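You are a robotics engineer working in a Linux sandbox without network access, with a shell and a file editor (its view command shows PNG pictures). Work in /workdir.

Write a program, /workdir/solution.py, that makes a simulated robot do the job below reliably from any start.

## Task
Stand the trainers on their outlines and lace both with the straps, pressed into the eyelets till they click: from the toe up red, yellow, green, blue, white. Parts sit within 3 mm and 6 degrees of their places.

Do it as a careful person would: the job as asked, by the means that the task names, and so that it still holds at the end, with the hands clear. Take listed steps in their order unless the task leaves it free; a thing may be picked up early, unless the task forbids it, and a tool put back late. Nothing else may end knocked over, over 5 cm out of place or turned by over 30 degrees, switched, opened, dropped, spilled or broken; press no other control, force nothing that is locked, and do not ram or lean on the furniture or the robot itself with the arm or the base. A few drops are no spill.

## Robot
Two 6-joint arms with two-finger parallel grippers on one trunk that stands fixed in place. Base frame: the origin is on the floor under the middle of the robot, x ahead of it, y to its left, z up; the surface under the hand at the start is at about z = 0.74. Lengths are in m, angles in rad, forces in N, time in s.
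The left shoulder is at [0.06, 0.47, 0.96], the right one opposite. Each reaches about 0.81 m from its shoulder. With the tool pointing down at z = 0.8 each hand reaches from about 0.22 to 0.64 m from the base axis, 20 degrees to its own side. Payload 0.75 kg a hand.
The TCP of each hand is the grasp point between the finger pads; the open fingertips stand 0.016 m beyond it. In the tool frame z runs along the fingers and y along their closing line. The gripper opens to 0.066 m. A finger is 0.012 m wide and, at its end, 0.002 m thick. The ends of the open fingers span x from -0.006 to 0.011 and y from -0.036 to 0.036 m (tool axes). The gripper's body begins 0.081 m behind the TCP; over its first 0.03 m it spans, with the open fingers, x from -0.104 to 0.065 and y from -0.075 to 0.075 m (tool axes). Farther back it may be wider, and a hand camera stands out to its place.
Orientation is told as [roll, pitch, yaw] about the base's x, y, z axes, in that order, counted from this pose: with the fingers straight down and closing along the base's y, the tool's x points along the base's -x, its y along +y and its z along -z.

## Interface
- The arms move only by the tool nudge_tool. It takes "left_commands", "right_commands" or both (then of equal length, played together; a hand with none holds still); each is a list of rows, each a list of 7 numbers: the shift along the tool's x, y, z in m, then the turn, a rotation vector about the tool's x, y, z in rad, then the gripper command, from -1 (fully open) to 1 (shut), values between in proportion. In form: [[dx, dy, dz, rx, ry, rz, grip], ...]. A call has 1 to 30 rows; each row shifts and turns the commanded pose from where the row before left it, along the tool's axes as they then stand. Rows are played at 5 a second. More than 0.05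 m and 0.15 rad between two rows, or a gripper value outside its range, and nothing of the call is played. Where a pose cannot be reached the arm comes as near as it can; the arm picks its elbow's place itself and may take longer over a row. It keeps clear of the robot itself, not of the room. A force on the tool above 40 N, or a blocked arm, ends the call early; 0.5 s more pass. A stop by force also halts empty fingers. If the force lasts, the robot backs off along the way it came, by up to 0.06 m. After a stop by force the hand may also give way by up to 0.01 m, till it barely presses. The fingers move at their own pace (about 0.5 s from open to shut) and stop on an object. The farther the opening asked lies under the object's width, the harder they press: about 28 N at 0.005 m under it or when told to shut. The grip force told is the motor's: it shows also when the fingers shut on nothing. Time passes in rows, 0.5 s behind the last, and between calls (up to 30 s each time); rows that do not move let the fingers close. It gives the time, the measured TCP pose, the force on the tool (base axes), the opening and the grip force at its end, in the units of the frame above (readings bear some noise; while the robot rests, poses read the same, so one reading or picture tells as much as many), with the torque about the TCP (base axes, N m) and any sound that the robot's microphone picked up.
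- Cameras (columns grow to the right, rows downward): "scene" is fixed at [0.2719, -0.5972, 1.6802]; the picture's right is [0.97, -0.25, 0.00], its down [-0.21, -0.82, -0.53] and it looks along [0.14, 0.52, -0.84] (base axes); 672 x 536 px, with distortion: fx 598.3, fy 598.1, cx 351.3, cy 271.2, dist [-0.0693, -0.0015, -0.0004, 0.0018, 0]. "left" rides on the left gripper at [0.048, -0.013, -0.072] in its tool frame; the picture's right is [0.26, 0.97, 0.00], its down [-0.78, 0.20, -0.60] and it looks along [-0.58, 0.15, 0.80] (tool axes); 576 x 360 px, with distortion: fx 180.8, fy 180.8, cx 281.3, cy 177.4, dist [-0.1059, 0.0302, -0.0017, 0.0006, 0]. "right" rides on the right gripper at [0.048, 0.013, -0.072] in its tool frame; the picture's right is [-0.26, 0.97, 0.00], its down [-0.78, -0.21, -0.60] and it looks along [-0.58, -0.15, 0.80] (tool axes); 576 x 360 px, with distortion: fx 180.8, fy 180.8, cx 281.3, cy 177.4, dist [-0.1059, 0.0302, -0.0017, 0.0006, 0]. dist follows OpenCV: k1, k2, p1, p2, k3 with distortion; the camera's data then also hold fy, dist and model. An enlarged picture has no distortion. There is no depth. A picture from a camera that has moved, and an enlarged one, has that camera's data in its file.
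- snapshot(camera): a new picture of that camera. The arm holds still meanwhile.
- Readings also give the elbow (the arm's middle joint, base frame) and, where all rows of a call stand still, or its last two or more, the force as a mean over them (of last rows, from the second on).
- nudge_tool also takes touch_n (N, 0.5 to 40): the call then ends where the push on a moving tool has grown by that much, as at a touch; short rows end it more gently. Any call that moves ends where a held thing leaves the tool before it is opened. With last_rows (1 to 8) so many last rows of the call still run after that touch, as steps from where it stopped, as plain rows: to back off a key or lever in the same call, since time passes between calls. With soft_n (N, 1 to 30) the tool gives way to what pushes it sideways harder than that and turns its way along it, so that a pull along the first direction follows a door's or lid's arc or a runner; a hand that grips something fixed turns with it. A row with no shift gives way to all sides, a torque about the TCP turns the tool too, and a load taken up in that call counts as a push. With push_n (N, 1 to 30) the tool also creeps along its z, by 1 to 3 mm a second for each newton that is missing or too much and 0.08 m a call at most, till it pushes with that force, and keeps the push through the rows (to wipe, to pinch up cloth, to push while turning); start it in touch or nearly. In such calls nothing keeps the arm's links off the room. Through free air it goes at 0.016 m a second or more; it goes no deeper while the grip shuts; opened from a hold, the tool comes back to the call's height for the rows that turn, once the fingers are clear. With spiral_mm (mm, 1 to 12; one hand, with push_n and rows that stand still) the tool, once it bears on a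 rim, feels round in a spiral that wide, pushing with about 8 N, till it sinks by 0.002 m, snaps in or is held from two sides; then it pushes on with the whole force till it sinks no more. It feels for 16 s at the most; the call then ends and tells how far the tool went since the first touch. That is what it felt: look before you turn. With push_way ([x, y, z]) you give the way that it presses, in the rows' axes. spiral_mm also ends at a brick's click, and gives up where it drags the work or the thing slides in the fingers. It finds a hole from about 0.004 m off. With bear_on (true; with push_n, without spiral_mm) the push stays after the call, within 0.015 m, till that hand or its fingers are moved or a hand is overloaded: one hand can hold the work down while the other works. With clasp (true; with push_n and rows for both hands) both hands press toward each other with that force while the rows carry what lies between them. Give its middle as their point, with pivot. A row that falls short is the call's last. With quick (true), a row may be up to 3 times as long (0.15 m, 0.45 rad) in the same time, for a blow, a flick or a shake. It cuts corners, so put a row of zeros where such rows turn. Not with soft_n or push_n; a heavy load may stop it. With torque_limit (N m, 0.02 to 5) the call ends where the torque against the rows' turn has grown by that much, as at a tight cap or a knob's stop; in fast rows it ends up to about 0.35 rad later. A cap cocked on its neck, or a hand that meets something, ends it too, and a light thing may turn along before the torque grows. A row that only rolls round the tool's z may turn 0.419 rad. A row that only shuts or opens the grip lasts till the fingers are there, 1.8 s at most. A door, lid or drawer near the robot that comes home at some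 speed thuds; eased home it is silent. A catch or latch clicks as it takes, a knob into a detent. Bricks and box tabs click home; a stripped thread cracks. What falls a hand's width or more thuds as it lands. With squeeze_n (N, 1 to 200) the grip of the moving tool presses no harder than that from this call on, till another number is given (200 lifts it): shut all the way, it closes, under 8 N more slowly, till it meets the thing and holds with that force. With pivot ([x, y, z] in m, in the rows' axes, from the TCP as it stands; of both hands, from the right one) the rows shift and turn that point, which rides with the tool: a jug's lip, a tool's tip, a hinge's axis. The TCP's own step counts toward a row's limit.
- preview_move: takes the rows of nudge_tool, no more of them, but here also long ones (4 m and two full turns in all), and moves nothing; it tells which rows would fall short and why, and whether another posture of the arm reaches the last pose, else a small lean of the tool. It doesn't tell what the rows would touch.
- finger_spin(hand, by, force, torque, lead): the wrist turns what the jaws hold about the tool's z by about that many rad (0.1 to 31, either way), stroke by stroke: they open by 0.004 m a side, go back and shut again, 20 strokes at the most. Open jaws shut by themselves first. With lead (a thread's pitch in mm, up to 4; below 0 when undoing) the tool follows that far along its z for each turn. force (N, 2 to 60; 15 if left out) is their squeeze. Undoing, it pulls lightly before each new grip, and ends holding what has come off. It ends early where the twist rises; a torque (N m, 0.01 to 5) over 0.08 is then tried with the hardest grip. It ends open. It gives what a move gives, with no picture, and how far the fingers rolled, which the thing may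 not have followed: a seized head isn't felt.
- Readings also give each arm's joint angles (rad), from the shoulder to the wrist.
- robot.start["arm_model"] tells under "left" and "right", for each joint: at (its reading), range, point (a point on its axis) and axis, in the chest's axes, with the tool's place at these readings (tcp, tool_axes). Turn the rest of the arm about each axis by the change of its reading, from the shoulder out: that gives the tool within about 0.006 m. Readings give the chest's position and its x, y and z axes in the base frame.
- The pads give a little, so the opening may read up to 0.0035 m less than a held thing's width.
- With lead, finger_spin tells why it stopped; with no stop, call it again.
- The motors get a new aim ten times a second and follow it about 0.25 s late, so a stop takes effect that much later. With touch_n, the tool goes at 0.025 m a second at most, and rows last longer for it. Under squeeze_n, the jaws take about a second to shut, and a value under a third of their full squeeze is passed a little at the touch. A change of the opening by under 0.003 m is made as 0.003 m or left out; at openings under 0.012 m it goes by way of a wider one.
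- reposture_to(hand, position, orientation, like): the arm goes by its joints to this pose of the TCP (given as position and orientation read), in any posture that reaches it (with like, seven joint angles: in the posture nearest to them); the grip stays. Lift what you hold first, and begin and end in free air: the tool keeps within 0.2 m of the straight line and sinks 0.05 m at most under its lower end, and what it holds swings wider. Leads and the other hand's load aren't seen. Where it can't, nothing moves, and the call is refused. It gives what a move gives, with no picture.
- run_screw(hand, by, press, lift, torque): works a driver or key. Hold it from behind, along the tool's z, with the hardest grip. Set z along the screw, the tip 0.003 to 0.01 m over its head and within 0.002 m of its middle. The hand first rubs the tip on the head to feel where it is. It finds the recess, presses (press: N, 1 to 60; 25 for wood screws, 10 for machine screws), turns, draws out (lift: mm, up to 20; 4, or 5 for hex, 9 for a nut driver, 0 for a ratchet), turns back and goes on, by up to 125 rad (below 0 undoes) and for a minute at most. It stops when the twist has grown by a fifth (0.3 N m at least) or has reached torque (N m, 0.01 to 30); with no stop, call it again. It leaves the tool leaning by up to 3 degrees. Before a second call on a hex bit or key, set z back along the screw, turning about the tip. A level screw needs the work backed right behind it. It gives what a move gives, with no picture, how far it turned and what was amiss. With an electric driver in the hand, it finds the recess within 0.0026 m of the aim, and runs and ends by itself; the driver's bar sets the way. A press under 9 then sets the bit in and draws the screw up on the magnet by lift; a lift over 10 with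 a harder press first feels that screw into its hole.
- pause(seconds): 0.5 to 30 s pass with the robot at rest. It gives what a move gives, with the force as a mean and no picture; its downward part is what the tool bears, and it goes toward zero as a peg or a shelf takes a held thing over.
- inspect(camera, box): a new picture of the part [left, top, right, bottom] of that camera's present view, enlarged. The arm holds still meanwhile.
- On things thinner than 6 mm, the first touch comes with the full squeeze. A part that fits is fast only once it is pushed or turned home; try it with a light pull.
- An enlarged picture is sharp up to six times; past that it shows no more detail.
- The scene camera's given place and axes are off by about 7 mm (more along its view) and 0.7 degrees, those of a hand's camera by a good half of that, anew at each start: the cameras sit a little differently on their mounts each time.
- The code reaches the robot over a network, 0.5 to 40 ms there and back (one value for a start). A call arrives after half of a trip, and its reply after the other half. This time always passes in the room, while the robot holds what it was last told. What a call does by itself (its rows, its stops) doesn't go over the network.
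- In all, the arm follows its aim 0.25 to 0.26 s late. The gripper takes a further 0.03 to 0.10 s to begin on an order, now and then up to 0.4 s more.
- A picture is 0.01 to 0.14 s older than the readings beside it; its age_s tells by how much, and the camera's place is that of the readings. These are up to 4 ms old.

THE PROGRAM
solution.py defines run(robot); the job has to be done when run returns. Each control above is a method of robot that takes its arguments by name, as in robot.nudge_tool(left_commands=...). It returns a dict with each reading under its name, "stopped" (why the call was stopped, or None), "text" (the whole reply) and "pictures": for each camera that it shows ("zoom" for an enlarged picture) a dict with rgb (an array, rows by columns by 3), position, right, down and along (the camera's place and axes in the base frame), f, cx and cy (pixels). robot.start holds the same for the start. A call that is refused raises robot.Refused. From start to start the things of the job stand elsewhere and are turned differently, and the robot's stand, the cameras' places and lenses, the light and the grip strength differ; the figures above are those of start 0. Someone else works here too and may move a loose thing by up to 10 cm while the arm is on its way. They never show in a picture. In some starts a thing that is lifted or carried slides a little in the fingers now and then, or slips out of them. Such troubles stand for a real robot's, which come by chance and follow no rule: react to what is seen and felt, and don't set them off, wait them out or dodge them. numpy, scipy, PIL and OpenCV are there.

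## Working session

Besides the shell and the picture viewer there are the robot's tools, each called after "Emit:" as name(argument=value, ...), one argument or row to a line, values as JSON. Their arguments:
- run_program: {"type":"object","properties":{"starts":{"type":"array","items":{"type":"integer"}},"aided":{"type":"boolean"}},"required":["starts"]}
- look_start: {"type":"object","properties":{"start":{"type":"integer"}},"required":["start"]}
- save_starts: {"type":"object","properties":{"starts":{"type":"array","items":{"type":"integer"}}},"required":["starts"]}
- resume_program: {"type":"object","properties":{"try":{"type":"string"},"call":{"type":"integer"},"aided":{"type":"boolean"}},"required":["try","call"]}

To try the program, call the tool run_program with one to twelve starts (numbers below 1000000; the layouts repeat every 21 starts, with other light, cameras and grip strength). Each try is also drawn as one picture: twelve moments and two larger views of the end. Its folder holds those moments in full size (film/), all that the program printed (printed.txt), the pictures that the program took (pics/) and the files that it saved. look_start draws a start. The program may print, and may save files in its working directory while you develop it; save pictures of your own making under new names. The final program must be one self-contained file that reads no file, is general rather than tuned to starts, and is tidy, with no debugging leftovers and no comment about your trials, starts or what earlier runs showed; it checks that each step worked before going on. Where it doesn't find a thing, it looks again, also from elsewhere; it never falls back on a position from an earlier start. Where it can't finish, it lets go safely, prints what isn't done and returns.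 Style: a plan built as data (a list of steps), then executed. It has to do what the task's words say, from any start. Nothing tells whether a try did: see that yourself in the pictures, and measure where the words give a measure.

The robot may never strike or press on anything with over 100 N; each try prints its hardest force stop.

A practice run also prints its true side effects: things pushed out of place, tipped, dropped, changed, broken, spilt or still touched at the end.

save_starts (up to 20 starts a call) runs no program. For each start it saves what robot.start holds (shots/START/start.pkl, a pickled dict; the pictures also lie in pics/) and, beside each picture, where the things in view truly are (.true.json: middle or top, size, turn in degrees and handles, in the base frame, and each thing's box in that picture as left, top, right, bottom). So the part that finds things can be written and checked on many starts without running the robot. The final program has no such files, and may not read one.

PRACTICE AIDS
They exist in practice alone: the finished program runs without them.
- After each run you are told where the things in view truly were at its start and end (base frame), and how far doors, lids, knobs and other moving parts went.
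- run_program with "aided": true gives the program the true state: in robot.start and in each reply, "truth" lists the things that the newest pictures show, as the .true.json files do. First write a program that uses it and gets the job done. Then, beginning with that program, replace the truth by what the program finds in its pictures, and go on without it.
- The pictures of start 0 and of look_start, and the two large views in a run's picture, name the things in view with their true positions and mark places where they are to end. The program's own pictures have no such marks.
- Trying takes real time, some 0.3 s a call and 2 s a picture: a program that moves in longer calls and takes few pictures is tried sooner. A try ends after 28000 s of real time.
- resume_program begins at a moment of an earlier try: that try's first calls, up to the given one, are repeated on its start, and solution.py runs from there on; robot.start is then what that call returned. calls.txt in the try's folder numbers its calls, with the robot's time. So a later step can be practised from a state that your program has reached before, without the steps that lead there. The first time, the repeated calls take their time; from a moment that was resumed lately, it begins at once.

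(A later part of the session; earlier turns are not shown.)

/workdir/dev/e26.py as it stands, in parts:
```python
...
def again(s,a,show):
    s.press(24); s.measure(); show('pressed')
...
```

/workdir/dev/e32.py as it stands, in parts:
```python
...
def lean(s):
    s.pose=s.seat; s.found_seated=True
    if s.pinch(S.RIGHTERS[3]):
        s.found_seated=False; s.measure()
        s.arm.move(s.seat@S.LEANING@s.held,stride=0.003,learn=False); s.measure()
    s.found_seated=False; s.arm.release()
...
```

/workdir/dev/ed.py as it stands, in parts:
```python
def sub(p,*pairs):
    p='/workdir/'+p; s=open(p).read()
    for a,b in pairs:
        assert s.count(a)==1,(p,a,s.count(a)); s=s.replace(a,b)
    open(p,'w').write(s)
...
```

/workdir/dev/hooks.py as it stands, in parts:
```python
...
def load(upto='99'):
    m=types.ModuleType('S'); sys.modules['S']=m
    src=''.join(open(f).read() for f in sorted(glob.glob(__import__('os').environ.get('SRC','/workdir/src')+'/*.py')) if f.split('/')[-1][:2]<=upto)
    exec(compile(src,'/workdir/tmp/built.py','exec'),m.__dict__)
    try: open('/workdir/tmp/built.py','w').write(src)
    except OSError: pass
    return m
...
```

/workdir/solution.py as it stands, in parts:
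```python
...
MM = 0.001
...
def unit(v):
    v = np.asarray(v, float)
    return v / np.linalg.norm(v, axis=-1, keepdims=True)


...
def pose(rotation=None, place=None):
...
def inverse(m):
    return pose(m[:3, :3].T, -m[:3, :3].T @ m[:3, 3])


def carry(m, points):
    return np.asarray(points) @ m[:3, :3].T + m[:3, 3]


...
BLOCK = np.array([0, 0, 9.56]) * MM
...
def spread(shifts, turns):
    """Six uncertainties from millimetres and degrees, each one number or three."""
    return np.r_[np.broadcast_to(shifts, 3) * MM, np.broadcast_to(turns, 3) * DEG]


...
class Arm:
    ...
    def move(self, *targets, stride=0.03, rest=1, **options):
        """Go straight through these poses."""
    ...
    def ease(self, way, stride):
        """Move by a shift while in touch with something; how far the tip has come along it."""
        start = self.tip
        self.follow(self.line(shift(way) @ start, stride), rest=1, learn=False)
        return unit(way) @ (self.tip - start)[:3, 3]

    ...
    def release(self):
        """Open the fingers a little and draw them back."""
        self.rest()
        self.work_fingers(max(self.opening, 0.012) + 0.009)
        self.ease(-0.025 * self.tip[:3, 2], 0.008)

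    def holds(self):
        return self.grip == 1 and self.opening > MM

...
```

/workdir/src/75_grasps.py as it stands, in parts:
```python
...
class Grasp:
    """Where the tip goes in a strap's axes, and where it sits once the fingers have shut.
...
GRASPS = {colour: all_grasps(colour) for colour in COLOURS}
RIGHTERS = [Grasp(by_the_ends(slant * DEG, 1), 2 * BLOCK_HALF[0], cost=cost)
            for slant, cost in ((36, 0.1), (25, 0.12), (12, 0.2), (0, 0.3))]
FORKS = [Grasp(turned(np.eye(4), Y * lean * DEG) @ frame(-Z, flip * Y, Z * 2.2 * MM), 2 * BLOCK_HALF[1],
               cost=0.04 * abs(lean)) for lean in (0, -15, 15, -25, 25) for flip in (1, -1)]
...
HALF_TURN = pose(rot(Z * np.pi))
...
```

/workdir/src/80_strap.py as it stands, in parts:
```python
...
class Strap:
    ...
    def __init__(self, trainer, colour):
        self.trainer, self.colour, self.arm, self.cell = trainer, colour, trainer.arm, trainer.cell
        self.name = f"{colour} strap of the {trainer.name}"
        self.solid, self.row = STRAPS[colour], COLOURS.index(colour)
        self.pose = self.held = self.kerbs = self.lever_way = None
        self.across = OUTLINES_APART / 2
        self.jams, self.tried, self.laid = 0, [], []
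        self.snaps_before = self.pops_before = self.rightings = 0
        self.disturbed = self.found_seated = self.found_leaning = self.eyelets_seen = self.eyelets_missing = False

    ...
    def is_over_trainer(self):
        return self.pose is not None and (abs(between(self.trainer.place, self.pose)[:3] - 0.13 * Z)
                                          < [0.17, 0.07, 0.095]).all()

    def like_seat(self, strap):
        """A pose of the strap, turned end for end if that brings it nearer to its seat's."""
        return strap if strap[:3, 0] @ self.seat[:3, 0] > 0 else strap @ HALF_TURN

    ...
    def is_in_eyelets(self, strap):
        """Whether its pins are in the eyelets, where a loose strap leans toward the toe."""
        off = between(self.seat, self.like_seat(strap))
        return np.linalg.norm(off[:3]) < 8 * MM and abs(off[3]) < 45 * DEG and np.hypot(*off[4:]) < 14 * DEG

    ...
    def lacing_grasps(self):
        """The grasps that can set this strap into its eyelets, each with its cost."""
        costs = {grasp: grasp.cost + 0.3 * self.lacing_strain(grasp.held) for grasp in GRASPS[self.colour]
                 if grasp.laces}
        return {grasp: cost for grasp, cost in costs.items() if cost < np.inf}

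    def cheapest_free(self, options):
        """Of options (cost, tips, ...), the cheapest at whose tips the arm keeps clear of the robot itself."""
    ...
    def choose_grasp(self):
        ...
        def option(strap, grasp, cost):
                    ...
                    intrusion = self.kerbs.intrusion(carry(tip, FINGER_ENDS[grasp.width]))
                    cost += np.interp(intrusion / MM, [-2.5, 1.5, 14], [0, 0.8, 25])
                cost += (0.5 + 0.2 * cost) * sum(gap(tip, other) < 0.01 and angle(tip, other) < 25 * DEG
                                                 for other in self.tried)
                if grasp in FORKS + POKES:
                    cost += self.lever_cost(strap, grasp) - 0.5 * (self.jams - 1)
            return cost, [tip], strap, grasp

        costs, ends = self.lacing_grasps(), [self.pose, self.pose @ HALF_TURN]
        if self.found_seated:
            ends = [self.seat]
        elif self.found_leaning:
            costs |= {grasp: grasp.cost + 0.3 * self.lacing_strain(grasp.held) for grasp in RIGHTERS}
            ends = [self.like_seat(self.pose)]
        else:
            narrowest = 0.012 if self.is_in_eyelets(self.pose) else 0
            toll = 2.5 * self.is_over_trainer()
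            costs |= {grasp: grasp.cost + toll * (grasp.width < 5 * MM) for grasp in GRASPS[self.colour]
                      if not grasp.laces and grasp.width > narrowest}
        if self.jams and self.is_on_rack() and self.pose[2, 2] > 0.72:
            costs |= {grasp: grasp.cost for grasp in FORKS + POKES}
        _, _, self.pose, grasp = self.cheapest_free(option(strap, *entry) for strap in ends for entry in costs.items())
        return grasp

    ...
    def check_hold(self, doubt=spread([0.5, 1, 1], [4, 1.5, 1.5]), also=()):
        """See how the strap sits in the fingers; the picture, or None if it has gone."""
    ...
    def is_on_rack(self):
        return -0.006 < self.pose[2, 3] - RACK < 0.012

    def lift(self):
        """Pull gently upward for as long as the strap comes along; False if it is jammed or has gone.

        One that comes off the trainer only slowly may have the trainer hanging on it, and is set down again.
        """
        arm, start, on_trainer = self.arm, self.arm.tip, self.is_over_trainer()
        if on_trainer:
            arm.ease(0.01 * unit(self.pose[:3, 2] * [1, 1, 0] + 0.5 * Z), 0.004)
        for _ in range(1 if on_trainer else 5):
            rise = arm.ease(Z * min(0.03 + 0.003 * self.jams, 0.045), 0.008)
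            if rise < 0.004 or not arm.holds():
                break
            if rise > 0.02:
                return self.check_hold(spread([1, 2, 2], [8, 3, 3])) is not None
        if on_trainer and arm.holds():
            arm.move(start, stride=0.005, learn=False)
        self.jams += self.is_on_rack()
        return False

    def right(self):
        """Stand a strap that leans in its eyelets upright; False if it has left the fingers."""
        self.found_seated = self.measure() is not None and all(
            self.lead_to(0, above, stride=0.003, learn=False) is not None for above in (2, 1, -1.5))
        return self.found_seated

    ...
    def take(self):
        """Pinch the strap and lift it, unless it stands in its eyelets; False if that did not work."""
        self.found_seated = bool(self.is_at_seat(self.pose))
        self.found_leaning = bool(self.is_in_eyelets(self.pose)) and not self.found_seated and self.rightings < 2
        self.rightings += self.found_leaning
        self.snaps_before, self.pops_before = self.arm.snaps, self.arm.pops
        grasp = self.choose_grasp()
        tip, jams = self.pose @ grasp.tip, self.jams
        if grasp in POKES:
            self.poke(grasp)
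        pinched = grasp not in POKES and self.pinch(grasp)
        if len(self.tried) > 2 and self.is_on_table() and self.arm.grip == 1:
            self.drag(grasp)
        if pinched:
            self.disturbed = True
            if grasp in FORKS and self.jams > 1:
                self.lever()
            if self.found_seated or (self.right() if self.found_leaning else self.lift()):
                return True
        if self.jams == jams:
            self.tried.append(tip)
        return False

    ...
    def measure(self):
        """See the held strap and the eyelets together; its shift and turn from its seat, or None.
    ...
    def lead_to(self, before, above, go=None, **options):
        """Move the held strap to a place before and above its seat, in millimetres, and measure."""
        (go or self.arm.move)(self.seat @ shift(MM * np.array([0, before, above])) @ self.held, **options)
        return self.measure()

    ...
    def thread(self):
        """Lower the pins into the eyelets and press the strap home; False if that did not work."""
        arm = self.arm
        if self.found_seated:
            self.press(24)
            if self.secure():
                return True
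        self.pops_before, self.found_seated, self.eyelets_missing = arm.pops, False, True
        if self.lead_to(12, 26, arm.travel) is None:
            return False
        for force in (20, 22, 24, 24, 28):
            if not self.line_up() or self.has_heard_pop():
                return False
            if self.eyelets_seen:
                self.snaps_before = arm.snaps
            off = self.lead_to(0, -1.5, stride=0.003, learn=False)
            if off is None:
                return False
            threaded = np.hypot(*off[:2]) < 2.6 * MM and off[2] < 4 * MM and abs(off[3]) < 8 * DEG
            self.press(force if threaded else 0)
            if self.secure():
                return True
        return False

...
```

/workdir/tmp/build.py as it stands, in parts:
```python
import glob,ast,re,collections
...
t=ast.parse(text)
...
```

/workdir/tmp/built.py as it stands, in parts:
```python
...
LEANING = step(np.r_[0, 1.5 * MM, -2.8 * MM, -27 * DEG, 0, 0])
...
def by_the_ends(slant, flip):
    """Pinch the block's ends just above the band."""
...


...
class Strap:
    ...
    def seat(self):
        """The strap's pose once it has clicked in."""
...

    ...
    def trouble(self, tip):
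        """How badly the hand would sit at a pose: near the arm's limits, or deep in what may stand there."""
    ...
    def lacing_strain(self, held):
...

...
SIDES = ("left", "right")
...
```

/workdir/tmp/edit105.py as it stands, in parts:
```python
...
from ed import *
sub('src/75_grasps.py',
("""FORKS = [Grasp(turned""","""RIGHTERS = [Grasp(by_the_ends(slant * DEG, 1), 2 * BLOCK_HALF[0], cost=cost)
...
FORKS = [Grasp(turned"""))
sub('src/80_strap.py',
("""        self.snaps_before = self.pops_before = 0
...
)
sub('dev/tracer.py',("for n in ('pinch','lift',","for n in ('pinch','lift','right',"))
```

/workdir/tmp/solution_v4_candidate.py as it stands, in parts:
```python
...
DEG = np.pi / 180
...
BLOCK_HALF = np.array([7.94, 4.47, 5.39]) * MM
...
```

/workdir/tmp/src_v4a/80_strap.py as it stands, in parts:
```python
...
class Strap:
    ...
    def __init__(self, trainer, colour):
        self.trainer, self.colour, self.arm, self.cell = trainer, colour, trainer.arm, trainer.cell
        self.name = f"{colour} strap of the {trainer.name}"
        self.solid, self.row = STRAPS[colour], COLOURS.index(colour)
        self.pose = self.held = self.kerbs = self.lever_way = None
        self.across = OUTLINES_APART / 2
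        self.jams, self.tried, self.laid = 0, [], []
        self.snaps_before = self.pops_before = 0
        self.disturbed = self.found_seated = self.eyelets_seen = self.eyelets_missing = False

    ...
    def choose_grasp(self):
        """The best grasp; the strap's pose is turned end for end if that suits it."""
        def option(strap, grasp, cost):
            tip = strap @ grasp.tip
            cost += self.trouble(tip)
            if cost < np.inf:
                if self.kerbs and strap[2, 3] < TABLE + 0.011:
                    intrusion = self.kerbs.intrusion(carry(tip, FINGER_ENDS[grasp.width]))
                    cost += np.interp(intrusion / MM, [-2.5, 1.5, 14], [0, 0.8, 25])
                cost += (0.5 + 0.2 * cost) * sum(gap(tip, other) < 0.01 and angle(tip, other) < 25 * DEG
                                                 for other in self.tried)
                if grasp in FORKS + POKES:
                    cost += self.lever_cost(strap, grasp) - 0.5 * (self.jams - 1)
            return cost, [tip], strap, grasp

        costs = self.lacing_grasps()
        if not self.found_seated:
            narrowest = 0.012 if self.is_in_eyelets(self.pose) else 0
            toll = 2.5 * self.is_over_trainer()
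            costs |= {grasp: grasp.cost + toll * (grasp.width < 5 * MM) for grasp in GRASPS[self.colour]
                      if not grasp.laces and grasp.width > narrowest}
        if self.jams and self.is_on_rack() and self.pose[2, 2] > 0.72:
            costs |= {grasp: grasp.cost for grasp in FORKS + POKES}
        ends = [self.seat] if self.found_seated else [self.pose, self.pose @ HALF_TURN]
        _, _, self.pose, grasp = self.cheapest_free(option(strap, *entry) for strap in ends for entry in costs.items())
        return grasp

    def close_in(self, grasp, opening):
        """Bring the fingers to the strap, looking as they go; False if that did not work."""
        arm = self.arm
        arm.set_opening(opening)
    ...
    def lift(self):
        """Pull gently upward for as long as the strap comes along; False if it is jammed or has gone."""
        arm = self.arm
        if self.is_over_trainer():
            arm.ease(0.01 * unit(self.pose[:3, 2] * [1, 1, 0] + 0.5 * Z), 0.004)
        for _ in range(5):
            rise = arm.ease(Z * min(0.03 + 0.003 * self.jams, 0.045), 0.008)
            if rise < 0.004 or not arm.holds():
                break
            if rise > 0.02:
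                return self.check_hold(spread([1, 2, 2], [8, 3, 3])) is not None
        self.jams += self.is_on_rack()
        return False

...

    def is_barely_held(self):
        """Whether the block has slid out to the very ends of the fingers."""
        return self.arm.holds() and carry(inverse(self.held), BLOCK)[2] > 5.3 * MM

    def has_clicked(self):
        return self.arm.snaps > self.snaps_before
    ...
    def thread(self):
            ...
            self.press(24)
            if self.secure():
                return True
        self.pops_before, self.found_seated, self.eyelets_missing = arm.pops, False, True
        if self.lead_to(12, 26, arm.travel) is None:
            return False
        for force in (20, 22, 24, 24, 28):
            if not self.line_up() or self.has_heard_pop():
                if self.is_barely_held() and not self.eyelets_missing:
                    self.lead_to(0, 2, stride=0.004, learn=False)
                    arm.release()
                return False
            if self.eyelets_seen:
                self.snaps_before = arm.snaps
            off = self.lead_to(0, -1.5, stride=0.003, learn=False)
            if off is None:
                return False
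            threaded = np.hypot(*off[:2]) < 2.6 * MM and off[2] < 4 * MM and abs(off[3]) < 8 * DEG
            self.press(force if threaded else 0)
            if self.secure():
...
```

```bash
cd /workdir; cat > tmp/reach9.py <<'EOF'
import sys,glob,pickle; sys.path.insert(0,'/workdir/dev')
import e6,numpy as np
S=e6.S
for n in (246,247,248,249):
    c,k=pickle.load(open(sorted(glob.glob(f'/workdir/runs/105_start{n}/ck05*'))[0],'rb'))
    side=S.SIDES[n%2]
    for col in S.COLOURS:
        s=c.straps[side,col]
        print(n,col.ljust(6),[ (sl,round(float(s.lacing_strain(S.by_the_ends(sl*S.DEG,1))),1)) for sl in (0,6,12,18,25,30,36,46)],
              [round(float(s.trouble(s.seat@S.LEANING@S.by_the_ends(sl*S.DEG,1))),2) for sl in (0,12,25)])
EOF
python3 tmp/reach9.py
```

```text
246 red    [(0, 1.4), (6, 0.1), (12, 0.0), (18, 0.0), (25, 0.0), (30, 0.0), (36, 0.0), (46, 0.0)] [0.0, 0.0, 0.0]
246 yellow [(0, inf), (6, 0.8), (12, 0.0), (18, 0.0), (25, 0.0), (30, 0.0), (36, 0.0), (46, 0.0)] [0.0, 0.0, 0.0]
246 green  [(0, inf), (6, inf), (12, 0.5), (18, 0.0), (25, 0.0), (30, 0.0), (36, 0.0), (46, 0.0)] [0.0, 0.0, 0.0]
246 blue   [(0, inf), (6, inf), (12, inf), (18, 0.3), (25, 0.0), (30, 0.0), (36, 0.0), (46, 0.0)] [0.0, 0.0, 0.0]
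246 white  [(0, inf), (6, inf), (12, inf), (18, inf), (25, 0.1), (30, 0.0), (36, 0.0), (46, 0.0)] [0.0, 0.0, 0.0]
247 red    [(0, inf), (6, inf), (12, inf), (18, inf), (25, 0.1), (30, 0.0), (36, 0.0), (46, 0.0)] [0.0, 0.0, 0.0]
247 yellow [(0, inf), (6, inf), (12, inf), (18, inf), (25, 0.6), (30, 0.1), (36, 0.0), (46, 0.0)] [0.01, 0.0, 0.0]
247 green  [(0, inf), (6, inf), (12, inf), (18, inf), (25, inf), (30, 0.6), (36, 0.0), (46, 0.0)] [0.06, 0.0, 0.0]
247 blue   [(0, inf), (6, inf), (12, inf), (18, inf), (25, inf), (30, inf), (36, 0.4), (46, 0.0)] [inf, 0.0, 0.0]
247 white  [(0, inf), (6, inf), (12, inf), (18, inf), (25, inf), (30, inf), (36, inf), (46, 0.1)] [inf, 0.02, 0.0]
248 red    [(0, inf), (6, 0.2), (12, 0.0), (18, 0.0), (25, 0.0), (30, 0.0), (36, 0.0), (46, 0.0)] [0.0, 0.0, 0.0]
248 yellow [(0, inf), (6, 1.2), (12, 0.1), (18, 0.0), (25, 0.0), (30, 0.0), (36, 0.0), (46, 0.0)] [0.0, 0.0, 0.0]
248 green  [(0, inf), (6, inf), (12, 0.7), (18, 0.0), (25, 0.0), (30, 0.0), (36, 0.0), (46, 0.0)] [0.0, 0.0, 0.0]
248 blue   [(0, inf), (6, inf), (12, inf), (18, 0.4), (25, 0.0), (30, 0.0), (36, 0.0), (46, 0.0)] [0.0, 0.0, 0.0]
248 white  [(0, inf), (6, inf), (12, inf), (18, inf), (25, 0.2), (30, 0.0), (36, 0.0), (46, 0.0)] [0.0, 0.0, 0.0]
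249 red    [(0, inf), (6, inf), (12, inf), (18, 0.3), (25, 0.0), (30, 0.0), (36, 0.0), (46, 0.0)] [0.0, 0.0, 0.0]
249 yellow [(0, inf), (6, inf), (12, inf), (18, inf), (25, 0.1), (30, 0.0), (36, 0.0), (46, 0.0)] [0.0, 0.0, 0.0]
249 green  [(0, inf), (6, inf), (12, inf), (18, inf), (25, 0.7), (30, 0.1), (36, 0.0), (46, 0.0)] [0.01, 0.0, 0.0]
249 blue   [(0, inf), (6, inf), (12, inf), (18, inf), (25, inf), (30, 0.7), (36, 0.1), (46, 0.0)] [0.07, 0.0, 0.0]
249 white  [(0, inf), (6, inf), (12, inf), (18, inf), (25, inf), (30, inf), (36, 0.5), (46, 0.0)] [inf, 0.0, 0.0]
```

```bash
cd /workdir; cat > tmp/edit106.py <<'EOF'
import sys; sys.path.insert(0,'/workdir/dev')
from ed import *
sub('src/75_grasps.py',
("""RIGHTERS = [Grasp(by_the_ends(slant * DEG, 1), 2 * BLOCK_HALF[0], cost=cost)
            for slant, cost in ((36, 0.1), (25, 0.12), (12, 0.2), (0, 0.3))]
""","""RIGHTERS = [Grasp(by_the_ends(slant * DEG, 1), 2 * BLOCK_HALF[0], cost=-0.3 - 0.003 * slant)
            for slant in (54, 46, 38, 30, 24, 18, 12)]
"""))
sub('src/80_strap.py',
("self.snaps_before = self.pops_before = self.rightings = 0","self.snaps_before = self.pops_before = 0"),
("self.found_seated = self.found_leaning = self.eyelets_seen","self.found_seated = self.eyelets_seen"),
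("""        costs, ends = self.lacing_grasps(), [self.pose, self.pose @ HALF_TURN]
        if self.found_seated:
            ends = [self.seat]
        elif self.found_leaning:
            costs |= {grasp: grasp.cost + 0.3 * self.lacing_strain(grasp.held) for grasp in RIGHTERS}
            ends = [self.like_seat(self.pose)]
        else:
            narrowest = 0.012 if self.is_in_eyelets(self.pose) else 0
""","""        costs, leans = self.lacing_grasps(), not self.found_seated and self.is_in_eyelets(self.pose)
        if not self.found_seated:
            narrowest = 0.012 if leans else 0
"""),
("""        _, _, self.pose, grasp = self.cheapest_free(option(strap, *entry) for strap in ends for entry in costs.items())
""","""        ends = [self.seat] if self.found_seated else [self.pose, self.pose @ HALF_TURN]
        options = [option(strap, *entry) for strap in ends for entry in costs.items()]
        if leans:
            options += [option(self.like_seat(self.pose), grasp, grasp.cost + 0.3 * self.lacing_strain(grasp.held))
                        for grasp in RIGHTERS]
        _, _, self.pose, grasp = self.cheapest_free(options)
"""),
("""        self.found_leaning = bool(self.is_in_eyelets(self.pose)) and not self.found_seated and self.rightings < 2
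        self.rightings += self.found_leaning
""",""),
("self.right() if self.found_leaning else self.lift()","self.right() if grasp in RIGHTERS else self.lift()"),
("Pinch the strap and lift it, unless it stands in its eyelets;","Pinch the strap and lift it, unless it can be pressed where it stands;"),
)
sub('dev/e32.py',("S.RIGHTERS[3]","S.RIGHTERS[4]"))
EOF
python3 tmp/edit106.py && python3 tmp/build.py; cp solution.py tmp/solution_v4_candidate.py; printf "import sys; sys.path.insert(0,'/workdir/dev'); import e32\ndef run(robot): e32.run(robot)\n" > solution.py
```

```text
maybe unused: []
lines 2247 long []
io: ['print(', 'print(', 'print(']
```

Emit:
run_program(
  starts=[246,252],
  aided=true,
)

```text
start 246: the program ran to its end; ended at 285 s after 349 calls; force stops 1, the hardest at 40 N; side effects: none; picture: runs/106_start246/film.png
truly, at the start (base frame, m): washed left trainer middle [0.577, -0.229, 0.801], turned 96.0 degrees; washed right trainer middle [0.562, 0.177, 0.801], turned 90.0 degrees; red lace strap middle [0.754, -0.36, 0.744], turned -131.0 degrees; yellow lace strap middle [0.637, -0.358, 0.744], turned -88.0 degrees; green lace strap middle [0.296, -0.241, 0.744], turned 141.0 degrees; blue lace strap middle [0.565, -0.363, 0.757], turned -90.0 degrees; white lace strap middle [0.485, -0.363, 0.757], turned -90.0 degrees; red lace strap middle [0.593, 0.357, 0.744], turned -173.0 degrees; yellow lace strap middle [0.281, 0.265, 0.744], turned -7.0 degrees; green lace strap middle [0.684, 0.317, 0.744], turned 132.0 degrees; blue lace strap middle [0.319, 0.008, 0.744], turned 13.0 degrees; white lace strap middle [0.296, 0.189, 0.744], turned 130.0 degrees; tongue of the washed right trainer middle [0.563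, 0.179, 0.828], turned to -0.0 degrees (shut 0.0, open 50.0); tongue of the washed left trainer middle [0.579, -0.231, 0.828], turned to -0.0 degrees (shut 0.0, open 50.0); blue foam bottle middle [0.53, 0.415, 0.793], turned -90.0 degrees
truly, at the end (base frame, m): washed left trainer middle [0.558, -0.1, 0.813], turned 90.0 degrees; washed right trainer middle [0.562, 0.177, 0.801], turned 90.0 degrees; red lace strap middle [0.754, -0.36, 0.744], turned -131.0 degrees; yellow lace strap middle [0.637, -0.358, 0.744], turned -88.0 degrees; green lace strap middle [0.556, -0.102, 0.854], turned 90.0 degrees; blue lace strap middle [0.569, -0.102, 0.86], turned -90.0 degrees; white lace strap middle [0.588, -0.102, 0.87], turned -90.0 degrees; red lace strap middle [0.593, 0.357, 0.744], turned -173.0 degrees; yellow lace strap middle [0.281, 0.265, 0.744], turned -7.0 degrees; green lace strap middle [0.684, 0.317, 0.744], turned 132.0 degrees; blue lace strap middle [0.319, 0.008, 0.744], turned 13.0 degrees; white lace strap middle [0.296, 0.189, 0.744], turned 130.0 degrees
truly, parts that move: tongue of the washed right trainer turns from 0 (shut) to 50 (open) degrees: -0 at the start, -0 to -0 on the way, -0 at the end; tongue of the washed left trainer turns from 0 (shut) to 50 (open) degrees: -0 at the start, -0 to -0 on the way, -0 at the end

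start 252: the program ran to its end; ended at 334 s after 361 calls; force stops 4, the hardest at 40 N; side effects: none; picture: runs/106_start252/film.png
truly, at the start (base frame, m): washed left trainer middle [0.566, -0.241, 0.801], turned 89.0 degrees; washed right trainer middle [0.59, 0.174, 0.801], turned 87.0 degrees; red lace strap middle [0.525, -0.363, 0.757], turned -90.0 degrees; yellow lace strap middle [0.605, -0.363, 0.757], turned -90.0 degrees; green lace strap middle [0.697, -0.355, 0.744], turned -44.0 degrees; blue lace strap middle [0.339, -0.15, 0.744], turned -175.0 degrees; white lace strap middle [0.356, -0.347, 0.744], turned 43.0 degrees; red lace strap middle [0.286, 0.176, 0.744], turned -124.0 degrees; yellow lace strap middle [0.735, 0.288, 0.744], turned 64.0 degrees; green lace strap middle [0.307, 0.299, 0.744], turned -9.0 degrees; blue lace strap middle [0.485, 0.303, 0.757], turned -90.0 degrees; white lace strap middle [0.386, 0.144, 0.744], turned -74.0 degrees; tongue of the washed right trainer middle [0.592, 0.175, 0.828], turned to -0.0 degrees (shut 0.0, open 50.0); tongue of the washed left trainer middle [0.568, -0.243, 0.828], turned to -0.0 degrees (shut 0.0, open 50.0); pleated air filter middle [0.435, -0.53, 0.75], turned -90.0 degrees; filter grille middle [0.518, -0.53, 0.747], turned -90.0 degrees
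truly, at the end (base frame, m): washed left trainer middle [0.562, -0.097, 0.813], turned 91.0 degrees; washed right trainer middle [0.59, 0.174, 0.801], turned 87.0 degrees; red lace strap middle [0.528, -0.099, 0.836], turned 90.0 degrees; yellow lace strap middle [0.544, -0.1, 0.845], turned -90.0 degrees; green lace strap middle [0.56, -0.1, 0.854], turned 90.0 degrees; blue lace strap middle [0.339, -0.15, 0.744], turned -175.0 degrees; white lace strap middle [0.356, -0.347, 0.744], turned 43.0 degrees; red lace strap middle [0.286, 0.176, 0.744], turned -124.0 degrees; yellow lace strap middle [0.735, 0.288, 0.744], turned 64.0 degrees; green lace strap middle [0.307, 0.299, 0.744], turned -9.0 degrees; blue lace strap middle [0.485, 0.303, 0.757], turned -90.0 degrees; white lace strap middle [0.386, 0.144, 0.744], turned -74.0 degrees
truly, parts that move: tongue of the washed right trainer turns from 0 (shut) to 50 (open) degrees: -0 at the start, -0 to -0 on the way, -0 at the end; tongue of the washed left trainer turns from 0 (shut) to 50 (open) degrees: -0 at the start, -0 to -0 on the way, -0 at the end
```

```bash
cd /workdir; cp tmp/solution_v3.py solution.py; for n in 246 252; do echo "=== $n"; grep -av '^\s*$' runs/106_start$n/printed.txt | awk '/LEFT LOOSE|FAILED|Error| pop/{print} /missing/{p=1} p{print} /MEND/{p=0}' | grep -av "track\| ease \|checkpoint\|way_home" | sed 's/  */ /g' | cut -c1-165 | head -60; done
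```

```text
=== 246
LEFT LOOSE blue later
LEFT LOOSE white now
172s missing left ['blue'] clicks [2, 0]
173s is_seated blue False [-0.4 -0.4 -3.8] [-28.2 -0.2 0.2] sup 0.57/115
 grasp S-ends slant24 lean0 flip1 askew0 trouble 0.00 kerb -107.3 jams 0
182s pinch True w15.0
182s measure [-0.2 0.5 -2.8] [-29.2 -0.1 -0.2] shoe [-0.3 -1.1 -3. ] [-0. 0.2 0.3] hold True w15.0 sup 0.65/140 [-0. -0.9 0.1] [-0.2 -0.1 -0.1]
183s measure [-0.7 -3.1 -0.5] [-17. -0.5 0.6] BLIND [-0.3 -1.1 -3. ] [-0. 0.2 0.3] hold True w15.0 sup 0.74/120 [-0. -5. 2.1] [-17.5 -0.8 0.2]
183s right FAILED the right arm cannot reach there
183s right FAILED the right arm cannot reach there
183s mend FAILED the right arm cannot reach there
183s mend FAILED the right arm cannot reach there
ATTEMPT FAILED the right arm cannot reach there
ATTEMPT FAILED the right arm cannot reach there
189s is_seated white True [ 0. -1. -0.2] [-2. -0.7 0.1] sup 0.93/190
 grasp L-ends slant54 lean0 flip1 askew0 trouble 0.00 kerb -124.1 jams 0
198s pinch True w14.7
200s press None [ 0.2 -1.2 -1.6] [-0.4 -0.4 0. ] F[-1.9 0.8 1.8]
202s measure [-0.7 -0.3 -1.4] [-4.1 -0.1 -0.8] BLIND [ 1.5 0.5 -1.3] [-0. 0.2 0.3] hold True w14.7 sup 0.72/209 [-0. 0. -0.2] [-4. -0. -0.6]
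203s measure [-1.3 -0.8 -1.7] [-4.3 0. -0.9] BLIND [ 1.5 0.5 -1.3] [-0. 0.2 0.3] hold True w14.7 sup 0.70/203 [ 0. 0. -0.2] [-4. -0. -0.7]
203s ease_off True w14.7
206s secure True w23.8
206s thread True [-0.9 22.5 7.2] [-3.9 1. -1. ] F[14.8 15.8 -6.2]
209s is_seated green True [ 0. -1. -0.2] [-1.2 0. -0.9] sup 0.99/201
209s is_seated white True [-0. -1. -0.2] [-2. 0. -0.9] sup 0.93/199
209s missing left [] clicks [2, 0]
210s is_seated white True [ 0. -1. -0.2] [-1.9 0. -1. ] sup 0.93/200
 grasp L-ends slant54 lean0 flip1 askew0 trouble 0.00 kerb -123.2 jams 0
219s pinch True w14.7
221s press None [-0.1 0.6 -1.7] [-0.3 -0.1 -0.2] F[-8.4 -9.8 -1.2]
223s measure [-1.1 0.7 -0.2] [-4.2 -0.4 0.3] BLIND [ 1.5 -0.4 -2.2] [-0. 0.2 0.3] hold True w14.7 sup 0.62/175 [-0.1 -1.5 1.2] [-4.5 -0.8 0.7]
224s measure [-1.1 0.5 -0.6] [-5.2 -0.5 0.5] BLIND [ 1.5 -0.4 -2.2] [-0. 0.2 0.3] hold True w14.7 sup 0.64/179 [-0.1 -1.6 1.3] [-5.4 -0.9 1.1]
224s ease_off True w14.7
228s secure True w23.8
228s thread True [-0.9 20.6 7.9] [-4.7 -0.1 0.3] F[16.4 15.9 -6.3]
231s is_seated white True [ 0. -1. -0.2] [-2. 0. -0.6] sup 0.93/199
 grasp L-ends slant54 lean0 flip1 askew0 trouble 0.00 kerb -122.9 jams 0
239s pinch True w14.7
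241s press None [-0.3 -1.2 -0.1] [ 0.1 -0.2 0.1] F[-10.4 -9.3 -1.6]
243s measure [-0.9 0.6 0.9] [-3.8 0. -0.3] BLIND [ 1.1 -0.9 -2.4] [-0. 0.2 0.3] hold True w14.7 sup 0.69/205 [ 0.1 0.4 -0.2] [-5.1 -0.5 -0.3]
245s measure [-0.8 0.7 -0.1] [-5.5 0.2 -0.2] BLIND [ 1.1 -0.9 -2.4] [-0. 0.2 0.3] hold True w14.7 sup 0.70/205 [ 0.1 0.3 -0.1] [-7. -0.5 -0.2]
245s ease_off True w14.7
248s secure True w23.8
248s thread True [ 2.2 15.6 15.8] [-5.2 0.4 -0.2] F[16.7 16.1 -6. ]
251s is_seated green True [-0. -1. -0.2] [-1.2 -0.1 -0.1] sup 0.98/196
 grasp L-ends slant54 lean0 flip1 askew0 trouble 0.00 kerb -106.0 jams 0
258s pinch True w15.0
260s press None [-0.2 -0.5 -0.2] [-0.3 -0.1 0.4] F[-3. -2.9 -0.3]
262s measure [-0.1 -1.2 -0.3] [-2.8 0.1 -0.1] shoe [-2.1 -1.6 -1.3] [1. 0. 0.4] hold True w15.0 sup 0.82/243 [ 0.4 0.2 -0.4] [-3.6 -1.6 -0. ]
264s measure [-0. -1.1 -0.2] [-3.1 0.2 -0.3] shoe [-2.5 -1.4 -2.7] [0.4 0.3 0.4] hold True w15.0 sup 0.80/232 [ 0.2 0.3 -0.5] [-3.2 -0.5 -0.4]
264s ease_off True w15.0
267s secure True w24.1
267s thread True [-3.4 19.1 10.7] [-3. 0.8 -0.9] F[13.7 13.6 -7.3]
267s mend MEND left done ['white', 'white', 'green']
272s missing right [] clicks [2, 0]
272s mend MEND right done []
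278s missing left [] clicks [3, 0]
RSS MB 377 cpu 18.565296
=== 252
LEFT LOOSE red now
107s missing left ['red'] clicks [0, 0]
108s is_seated red False [ 0.1 2.2 -1.7] [-33.4 -0.2 0.9] sup 0.11/22
110s confirm True sup 0.98/158 [ 0.526 -0.097 0.829] yaw-91 up[-1. 0.01 -0.04]
 grasp L-ends slant54 lean0 flip1 askew0 trouble 0.00 kerb -69.5 jams 0
120s pinch False w26.0
128s is_seated red False [ 0.2 -2.3 -8.2] [-0. -0.3 -0.4] sup 0.08/15
130s confirm True sup 0.98/158 [ 0.527 -0.097 0.829] yaw-91 up[-1. 0.02 -0.04]
 grasp L-ends slant54 lean0 flip-1 askew0 trouble 0.00 kerb -70.0 jams 0
141s pinch True w14.8
144s check_hold True w14.8 sup 0.92/82 [ 0.3 -0.2 -1. ] [-1.3 -2.2 0.7]
144s lift True w14.8
152s measure [ 2.3 14.2 25.1] [-0.3 -0.4 1. ] shoe [ 0.8 1.8 -3.7] [ 0.5 -0.7 -0.5] hold True w14.8 sup 0.98/56 [ 0.3 0.3 -1.7] [-1.6 -2.7 0.7]
153s measure [ 0.1 6. 15.5] [ 0.3 -0.1 0.2] shoe [ 0.4 1.9 -3.8] [ 0.4 -0.5 -0.5] hold True w14.8 sup 1.00/59 [ 0.2 0.2 -2. ] [-1.4 -2.8 0.9]
155s measure [-0.8 0.7 10.5] [-0.2 0. -0.1] shoe [ 0.1 1.7 -3.9] [ 0.5 -0.2 -0.4] hold True w14.8 sup 0.98/59 [ 0.2 0.2 -2.2] [-1.2 -2.9 1. ]
156s measure [ 0.6 -0.6 2.4] [ 0.1 -0. -0.3] shoe [-0.1 1.6 -3.8] [ 0.5 -0.2 -0.2] hold True w14.8 sup 0.98/53 [ 0.3 0.2 -2.3] [-0.8 -2.9 1.1]
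158s note right snap F [-4.7 -0.9 26.8]
159s press None [ 0.3 -0.4 -2.5] [ 0.9 -0.7 -0.7] F[-6.4 -9.9 -1.4]
161s measure [-0.1 -0.9 -1.2] [ 2.1 -0.4 -0.4] shoe [-2.1 1.6 -1.4] [ 0.5 0.4 -0.6] hold True w14.8 sup 0.95/52 [ 0.2 -0.3 -1.7] [ 0.4 -2.5 1.2]
162s measure [ 0. -1. -1.6] [ 1.1 0. -0.6] shoe [-1.2 1.4 -3.9] [ 0.8 0.3 -0.7] hold True w14.8 sup 0.98/53 [ 0.2 -0.3 -1.3] [-0.5 -2. 1.4]
162s ease_off True w14.8
166s secure True w24.0
166s thread True [ 3.3 19.2 15. ] [ 0.8 -0.2 -0.8] F[12. 14.6 -8.4]
166s mend MEND left done ['red']
LEFT LOOSE yellow later
254s missing left [] clicks [2, 0]
255s is_seated green True [ 0. -1. -0.2] [-0.4 0.5 -0.6] sup 0.96/200
 grasp L-ends slant54 lean0 flip1 askew0 trouble 0.00 kerb -105.7 jams 0
264s pinch True w14.8
266s press None [ 0.9 0.5 -3.2] [-0. 0.3 0.3] F[-2.5 -0.7 0.8]
268s measure [-0.2 -1.1 -0.2] [-3.4 -0. 0.1] shoe [-0.2 0.4 -2.2] [ 0.2 -0.5 -0.3] hold True w14.8 sup 0.74/176 [-0. -3.3 3. ] [-4. -0.4 -0.1]
270s measure [-0.1 -1.2 -0.2] [-2.7 0. -0. ] shoe [ 0.2 0.2 -2.2] [ 0.3 -0.7 -0.1] hold True w14.8 sup 0.76/201 [-0. -3.3 3.1] [-3.1 -0.3 -0.3]
270s ease_off True w14.8
274s secure True w24.0
274s thread True [ 0.9 19.9 12.7] [-2.7 -0. 0.1] F[15.2 14.9 -7.6]
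277s is_seated yellow True [ 0. -1. -0.2] [ 0.2 0.4 -0.5] sup 0.98/195
 grasp L-ends slant54 lean0 flip1 askew0 trouble 0.00 kerb -96.8 jams 0
285s pinch True w14.8
287s press None [ 1.4 -1.1 -1.5] [0.2 0.2 0.3] F[-2.4 1.3 0.4]
289s measure [-0.3 -0.7 -0.1] [-1.7 -0.5 1.2] shoe [ 0.6 0.1 -2.4] [-0.3 -0.4 0.1] hold True w14.8 sup 0.72/189 [-0.1 -1.8 1.5] [-2.6 -0.7 0.9]
290s measure [-0.3 -0.8 -0.1] [-2.2 -0.3 1.2] shoe [ 0.9 0.9 -2.5] [ 0.2 -0.3 0.1] hold True w14.8 sup 0.75/201 [-0.1 -1.8 1.5] [-2.8 -0.8 1.1]
290s ease_off True w14.8
294s secure True w24.0
294s thread True [ 1.9 17.9 13. ] [-2.2 -0.5 1.2] F[12.8 15.3 -8.7]
297s is_seated red True [-0. -1. -0.2] [ 0.3 0.3 -1. ] sup 0.76/152
 grasp L-ends slant54 lean0 flip1 askew0 trouble 0.00 kerb -87.4 jams 0
306s pinch True w14.8
308s press None [ 0.7 0.6 -1.9] [ 0.4 -0.2 -0. ] F[-4.3 0.3 0.7]
310s measure [-0.2 -1.1 -0.2] [-2.2 -0.2 0.3] shoe [ 1.3 0.3 -2.3] [ 0.2 -0.3 0.3] hold True w14.8 sup 0.74/177 [-0. -2.7 2.4] [-3.6 -0.6 0.5]
312s measure [-0.1 -2.2 -0.5] [-2.6 -0.2 -0.2] shoe [ 1.3 0.2 -2. ] [ 0.1 -0.3 0.5] hold True w14.8 sup 0.75/190 [-0. -2.8 2.4] [-3.6 -0.2 0. ]
312s ease_off True w14.8
315s secure True w24.0
315s thread True [-1.3 16.5 11.2] [-2.2 -0.3 -0.6] F[12.7 14.1 -9.3]
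315s mend MEND left done ['green', 'yellow', 'red']
320s missing right [] clicks [2, 0]
320s mend MEND right done []
326s missing left [] clicks [3, 0]
328s note right stopped in row 3 (right hand): the force on the tool passed its limit at 40 N (the reading F [-23.4 -24.2 -8. ]
RSS MB 364 cpu 19.358892
```

```bash
cd /workdir; cp -r src tmp/src_v4b_righting; cp tmp/src_v4a/*.py src/; cat > tmp/edit107.py <<'EOF'
import sys; sys.path.insert(0,'/workdir/dev')
from ed import *
sub('src/80_strap.py',
("""        \"\"\"Pull gently upward for as long as the strap comes along; False if it is jammed or has gone.\"\"\"
        arm = self.arm
        if self.is_over_trainer():
            arm.ease(0.01 * unit(self.pose[:3, 2] * [1, 1, 0] + 0.5 * Z), 0.004)
        for _ in range(5):
""","""        \"\"\"Pull gently upward for as long as the strap comes along; False if it is jammed or has gone.

        One that may have the trainer hanging on it is set down again.
        \"\"\"
        arm, start = self.arm, self.arm.tip
        on_trainer, hooked = self.is_over_trainer(), self.is_in_eyelets(self.pose)
        if on_trainer:
            arm.ease(0.01 * unit(self.pose[:3, 2] * [1, 1, 0] + 0.5 * Z), 0.004)
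        for _ in range(1 if on_trainer else 5):
"""),
("""                return self.check_hold(spread([1, 2, 2], [8, 3, 3])) is not None
        self.jams += self.is_on_rack()
""","""                if self.check_hold(spread([1, 2, 2], [8, 3, 3])) is None:
                    return False
                if not hooked or (self.measure() is not None and self.eyelets_seen):
                    return True
        if on_trainer and arm.holds():
            arm.move(start, stride=0.005, learn=False)
        self.jams += self.is_on_rack()
"""),
("""    def is_barely_held(self):
        \"\"\"Whether the block has slid out to the very ends of the fingers.\"\"\"
        return self.arm.holds() and carry(inverse(self.held), BLOCK)[2] > 5.3 * MM

""",""),
("""        \"\"\"Lower the pins into the eyelets and press the strap home; False if that did not work.

        A strap that is about to slip out is left standing in the eyelets, to be taken anew.
        \"\"\"
""","""        \"\"\"Lower the pins into the eyelets and press the strap home; False if that did not work.\"\"\"
"""),
("""                if self.is_barely_held() and not self.eyelets_missing:
                    self.lead_to(0, 2, stride=0.004, learn=False)
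                    arm.release()
""",""),
)
sub('dev/tracer.py',("'lift','right',","'lift',"))
EOF
python3 tmp/edit107.py && python3 tmp/build.py && cp solution.py tmp/solution_v4.py && rm -rf tmp/src_v4 && cp -r src tmp/src_v4 && python3 -c "
import importlib.util as u; s=u.spec_from_file_location('s','solution.py'); m=u.module_from_spec(s); s.loader.exec_module(m); print(len(m.PLAN),'steps')"; diff tmp/src_v4a/80_strap.py src/80_strap.py; grep -n "def attempt" -A14 solution.py; grep -n "#" solution.py | cut -c1-100
```

```text
maybe unused: []
lines 2236 long []
io: ['print(', 'print(', 'print(']
21 steps
302,304c302,308
<         """Pull gently upward for as long as the strap comes along; False if it is jammed or has gone."""
<         arm = self.arm
<         if self.is_over_trainer():
---
>         """Pull gently upward for as long as the strap comes along; False if it is jammed or has gone.
> 
>         One that may have the trainer hanging on it is set down again.
>         """
>         arm, start = self.arm, self.arm.tip
>         on_trainer, hooked = self.is_over_trainer(), self.is_in_eyelets(self.pose)
>         if on_trainer:
306c310
<         for _ in range(5):
---
>         for _ in range(1 if on_trainer else 5):
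311c315,320
<                 return self.check_hold(spread([1, 2, 2], [8, 3, 3])) is not None
---
>                 if self.check_hold(spread([1, 2, 2], [8, 3, 3])) is None:
>                     return False
>                 if not hooked or (self.measure() is not None and self.eyelets_seen):
>                     return True
>         if on_trainer and arm.holds():
>             arm.move(start, stride=0.005, learn=False)
418,421d426
<     def is_barely_held(self):
<         """Whether the block has slid out to the very ends of the fingers."""
<         return self.arm.holds() and carry(inverse(self.held), BLOCK)[2] > 5.3 * MM
< 
510,513c515
<         """Lower the pins into the eyelets and press the strap home; False if that did not work.
< 
<         A strap that is about to slip out is left standing in the eyelets, to be taken anew.
<         """
---
>         """Lower the pins into the eyelets and press the strap home; False if that did not work."""
525,527d526
<                 if self.is_barely_held() and not self.eyelets_missing:
<                     self.lead_to(0, 2, stride=0.004, learn=False)
<                     arm.release()
29:def attempt(action, *arguments):
30-    """Call an action; None if it has worked, else what went wrong."""
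31-    try:
32-        action(*arguments)
33-    except Exception as error:
34-        return str(error) or type(error).__name__
35-    return None
36-
37-
38-# ---------------------------------------------------------------- geometry
39-
40-def unit(v):
41-    v = np.asarray(v, float)
42-    return v / np.linalg.norm(v, axis=-1, keepdims=True)
43-
38:# ---------------------------------------------------------------- geometry
117:# ------------------------------------------------------------------ shapes
118:# Strap axes: x along it, z up (the pins point down), origin midway between
119:# the undersides of its two heads.  Trainer axes: x from toe to heel, origin
120:# under its middle.  Tip axes: the tool's, origin midway between the fingertips.
139:SIDE_VIEW = (-0.16, -0.05, 0.03), (0.065, 0.092, 0.142)  # places along a trainer, and its heigh
140:END_VIEW = (0.04, 0.049, 0.058), (0.142, 0.07, 0.042)  # the same across it
297:# ------------------------------------------------------------------ vision
581:# -------------------------------------------------------------------- arms
966:# ------------------------------------------------------------- calibration
1012:# --------------------------------------------------------- the table's top
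1215:# ---------------------------------------------------------------- trainers
1419:# ------------------------------------------------------------------ grasps
1510:# ------------------------------------------------------------------ straps
1530:    # Finding it
1680:    # Taking it
1928:    # Lacing it
2071:# ----------------------------------------------------------------- the job
```

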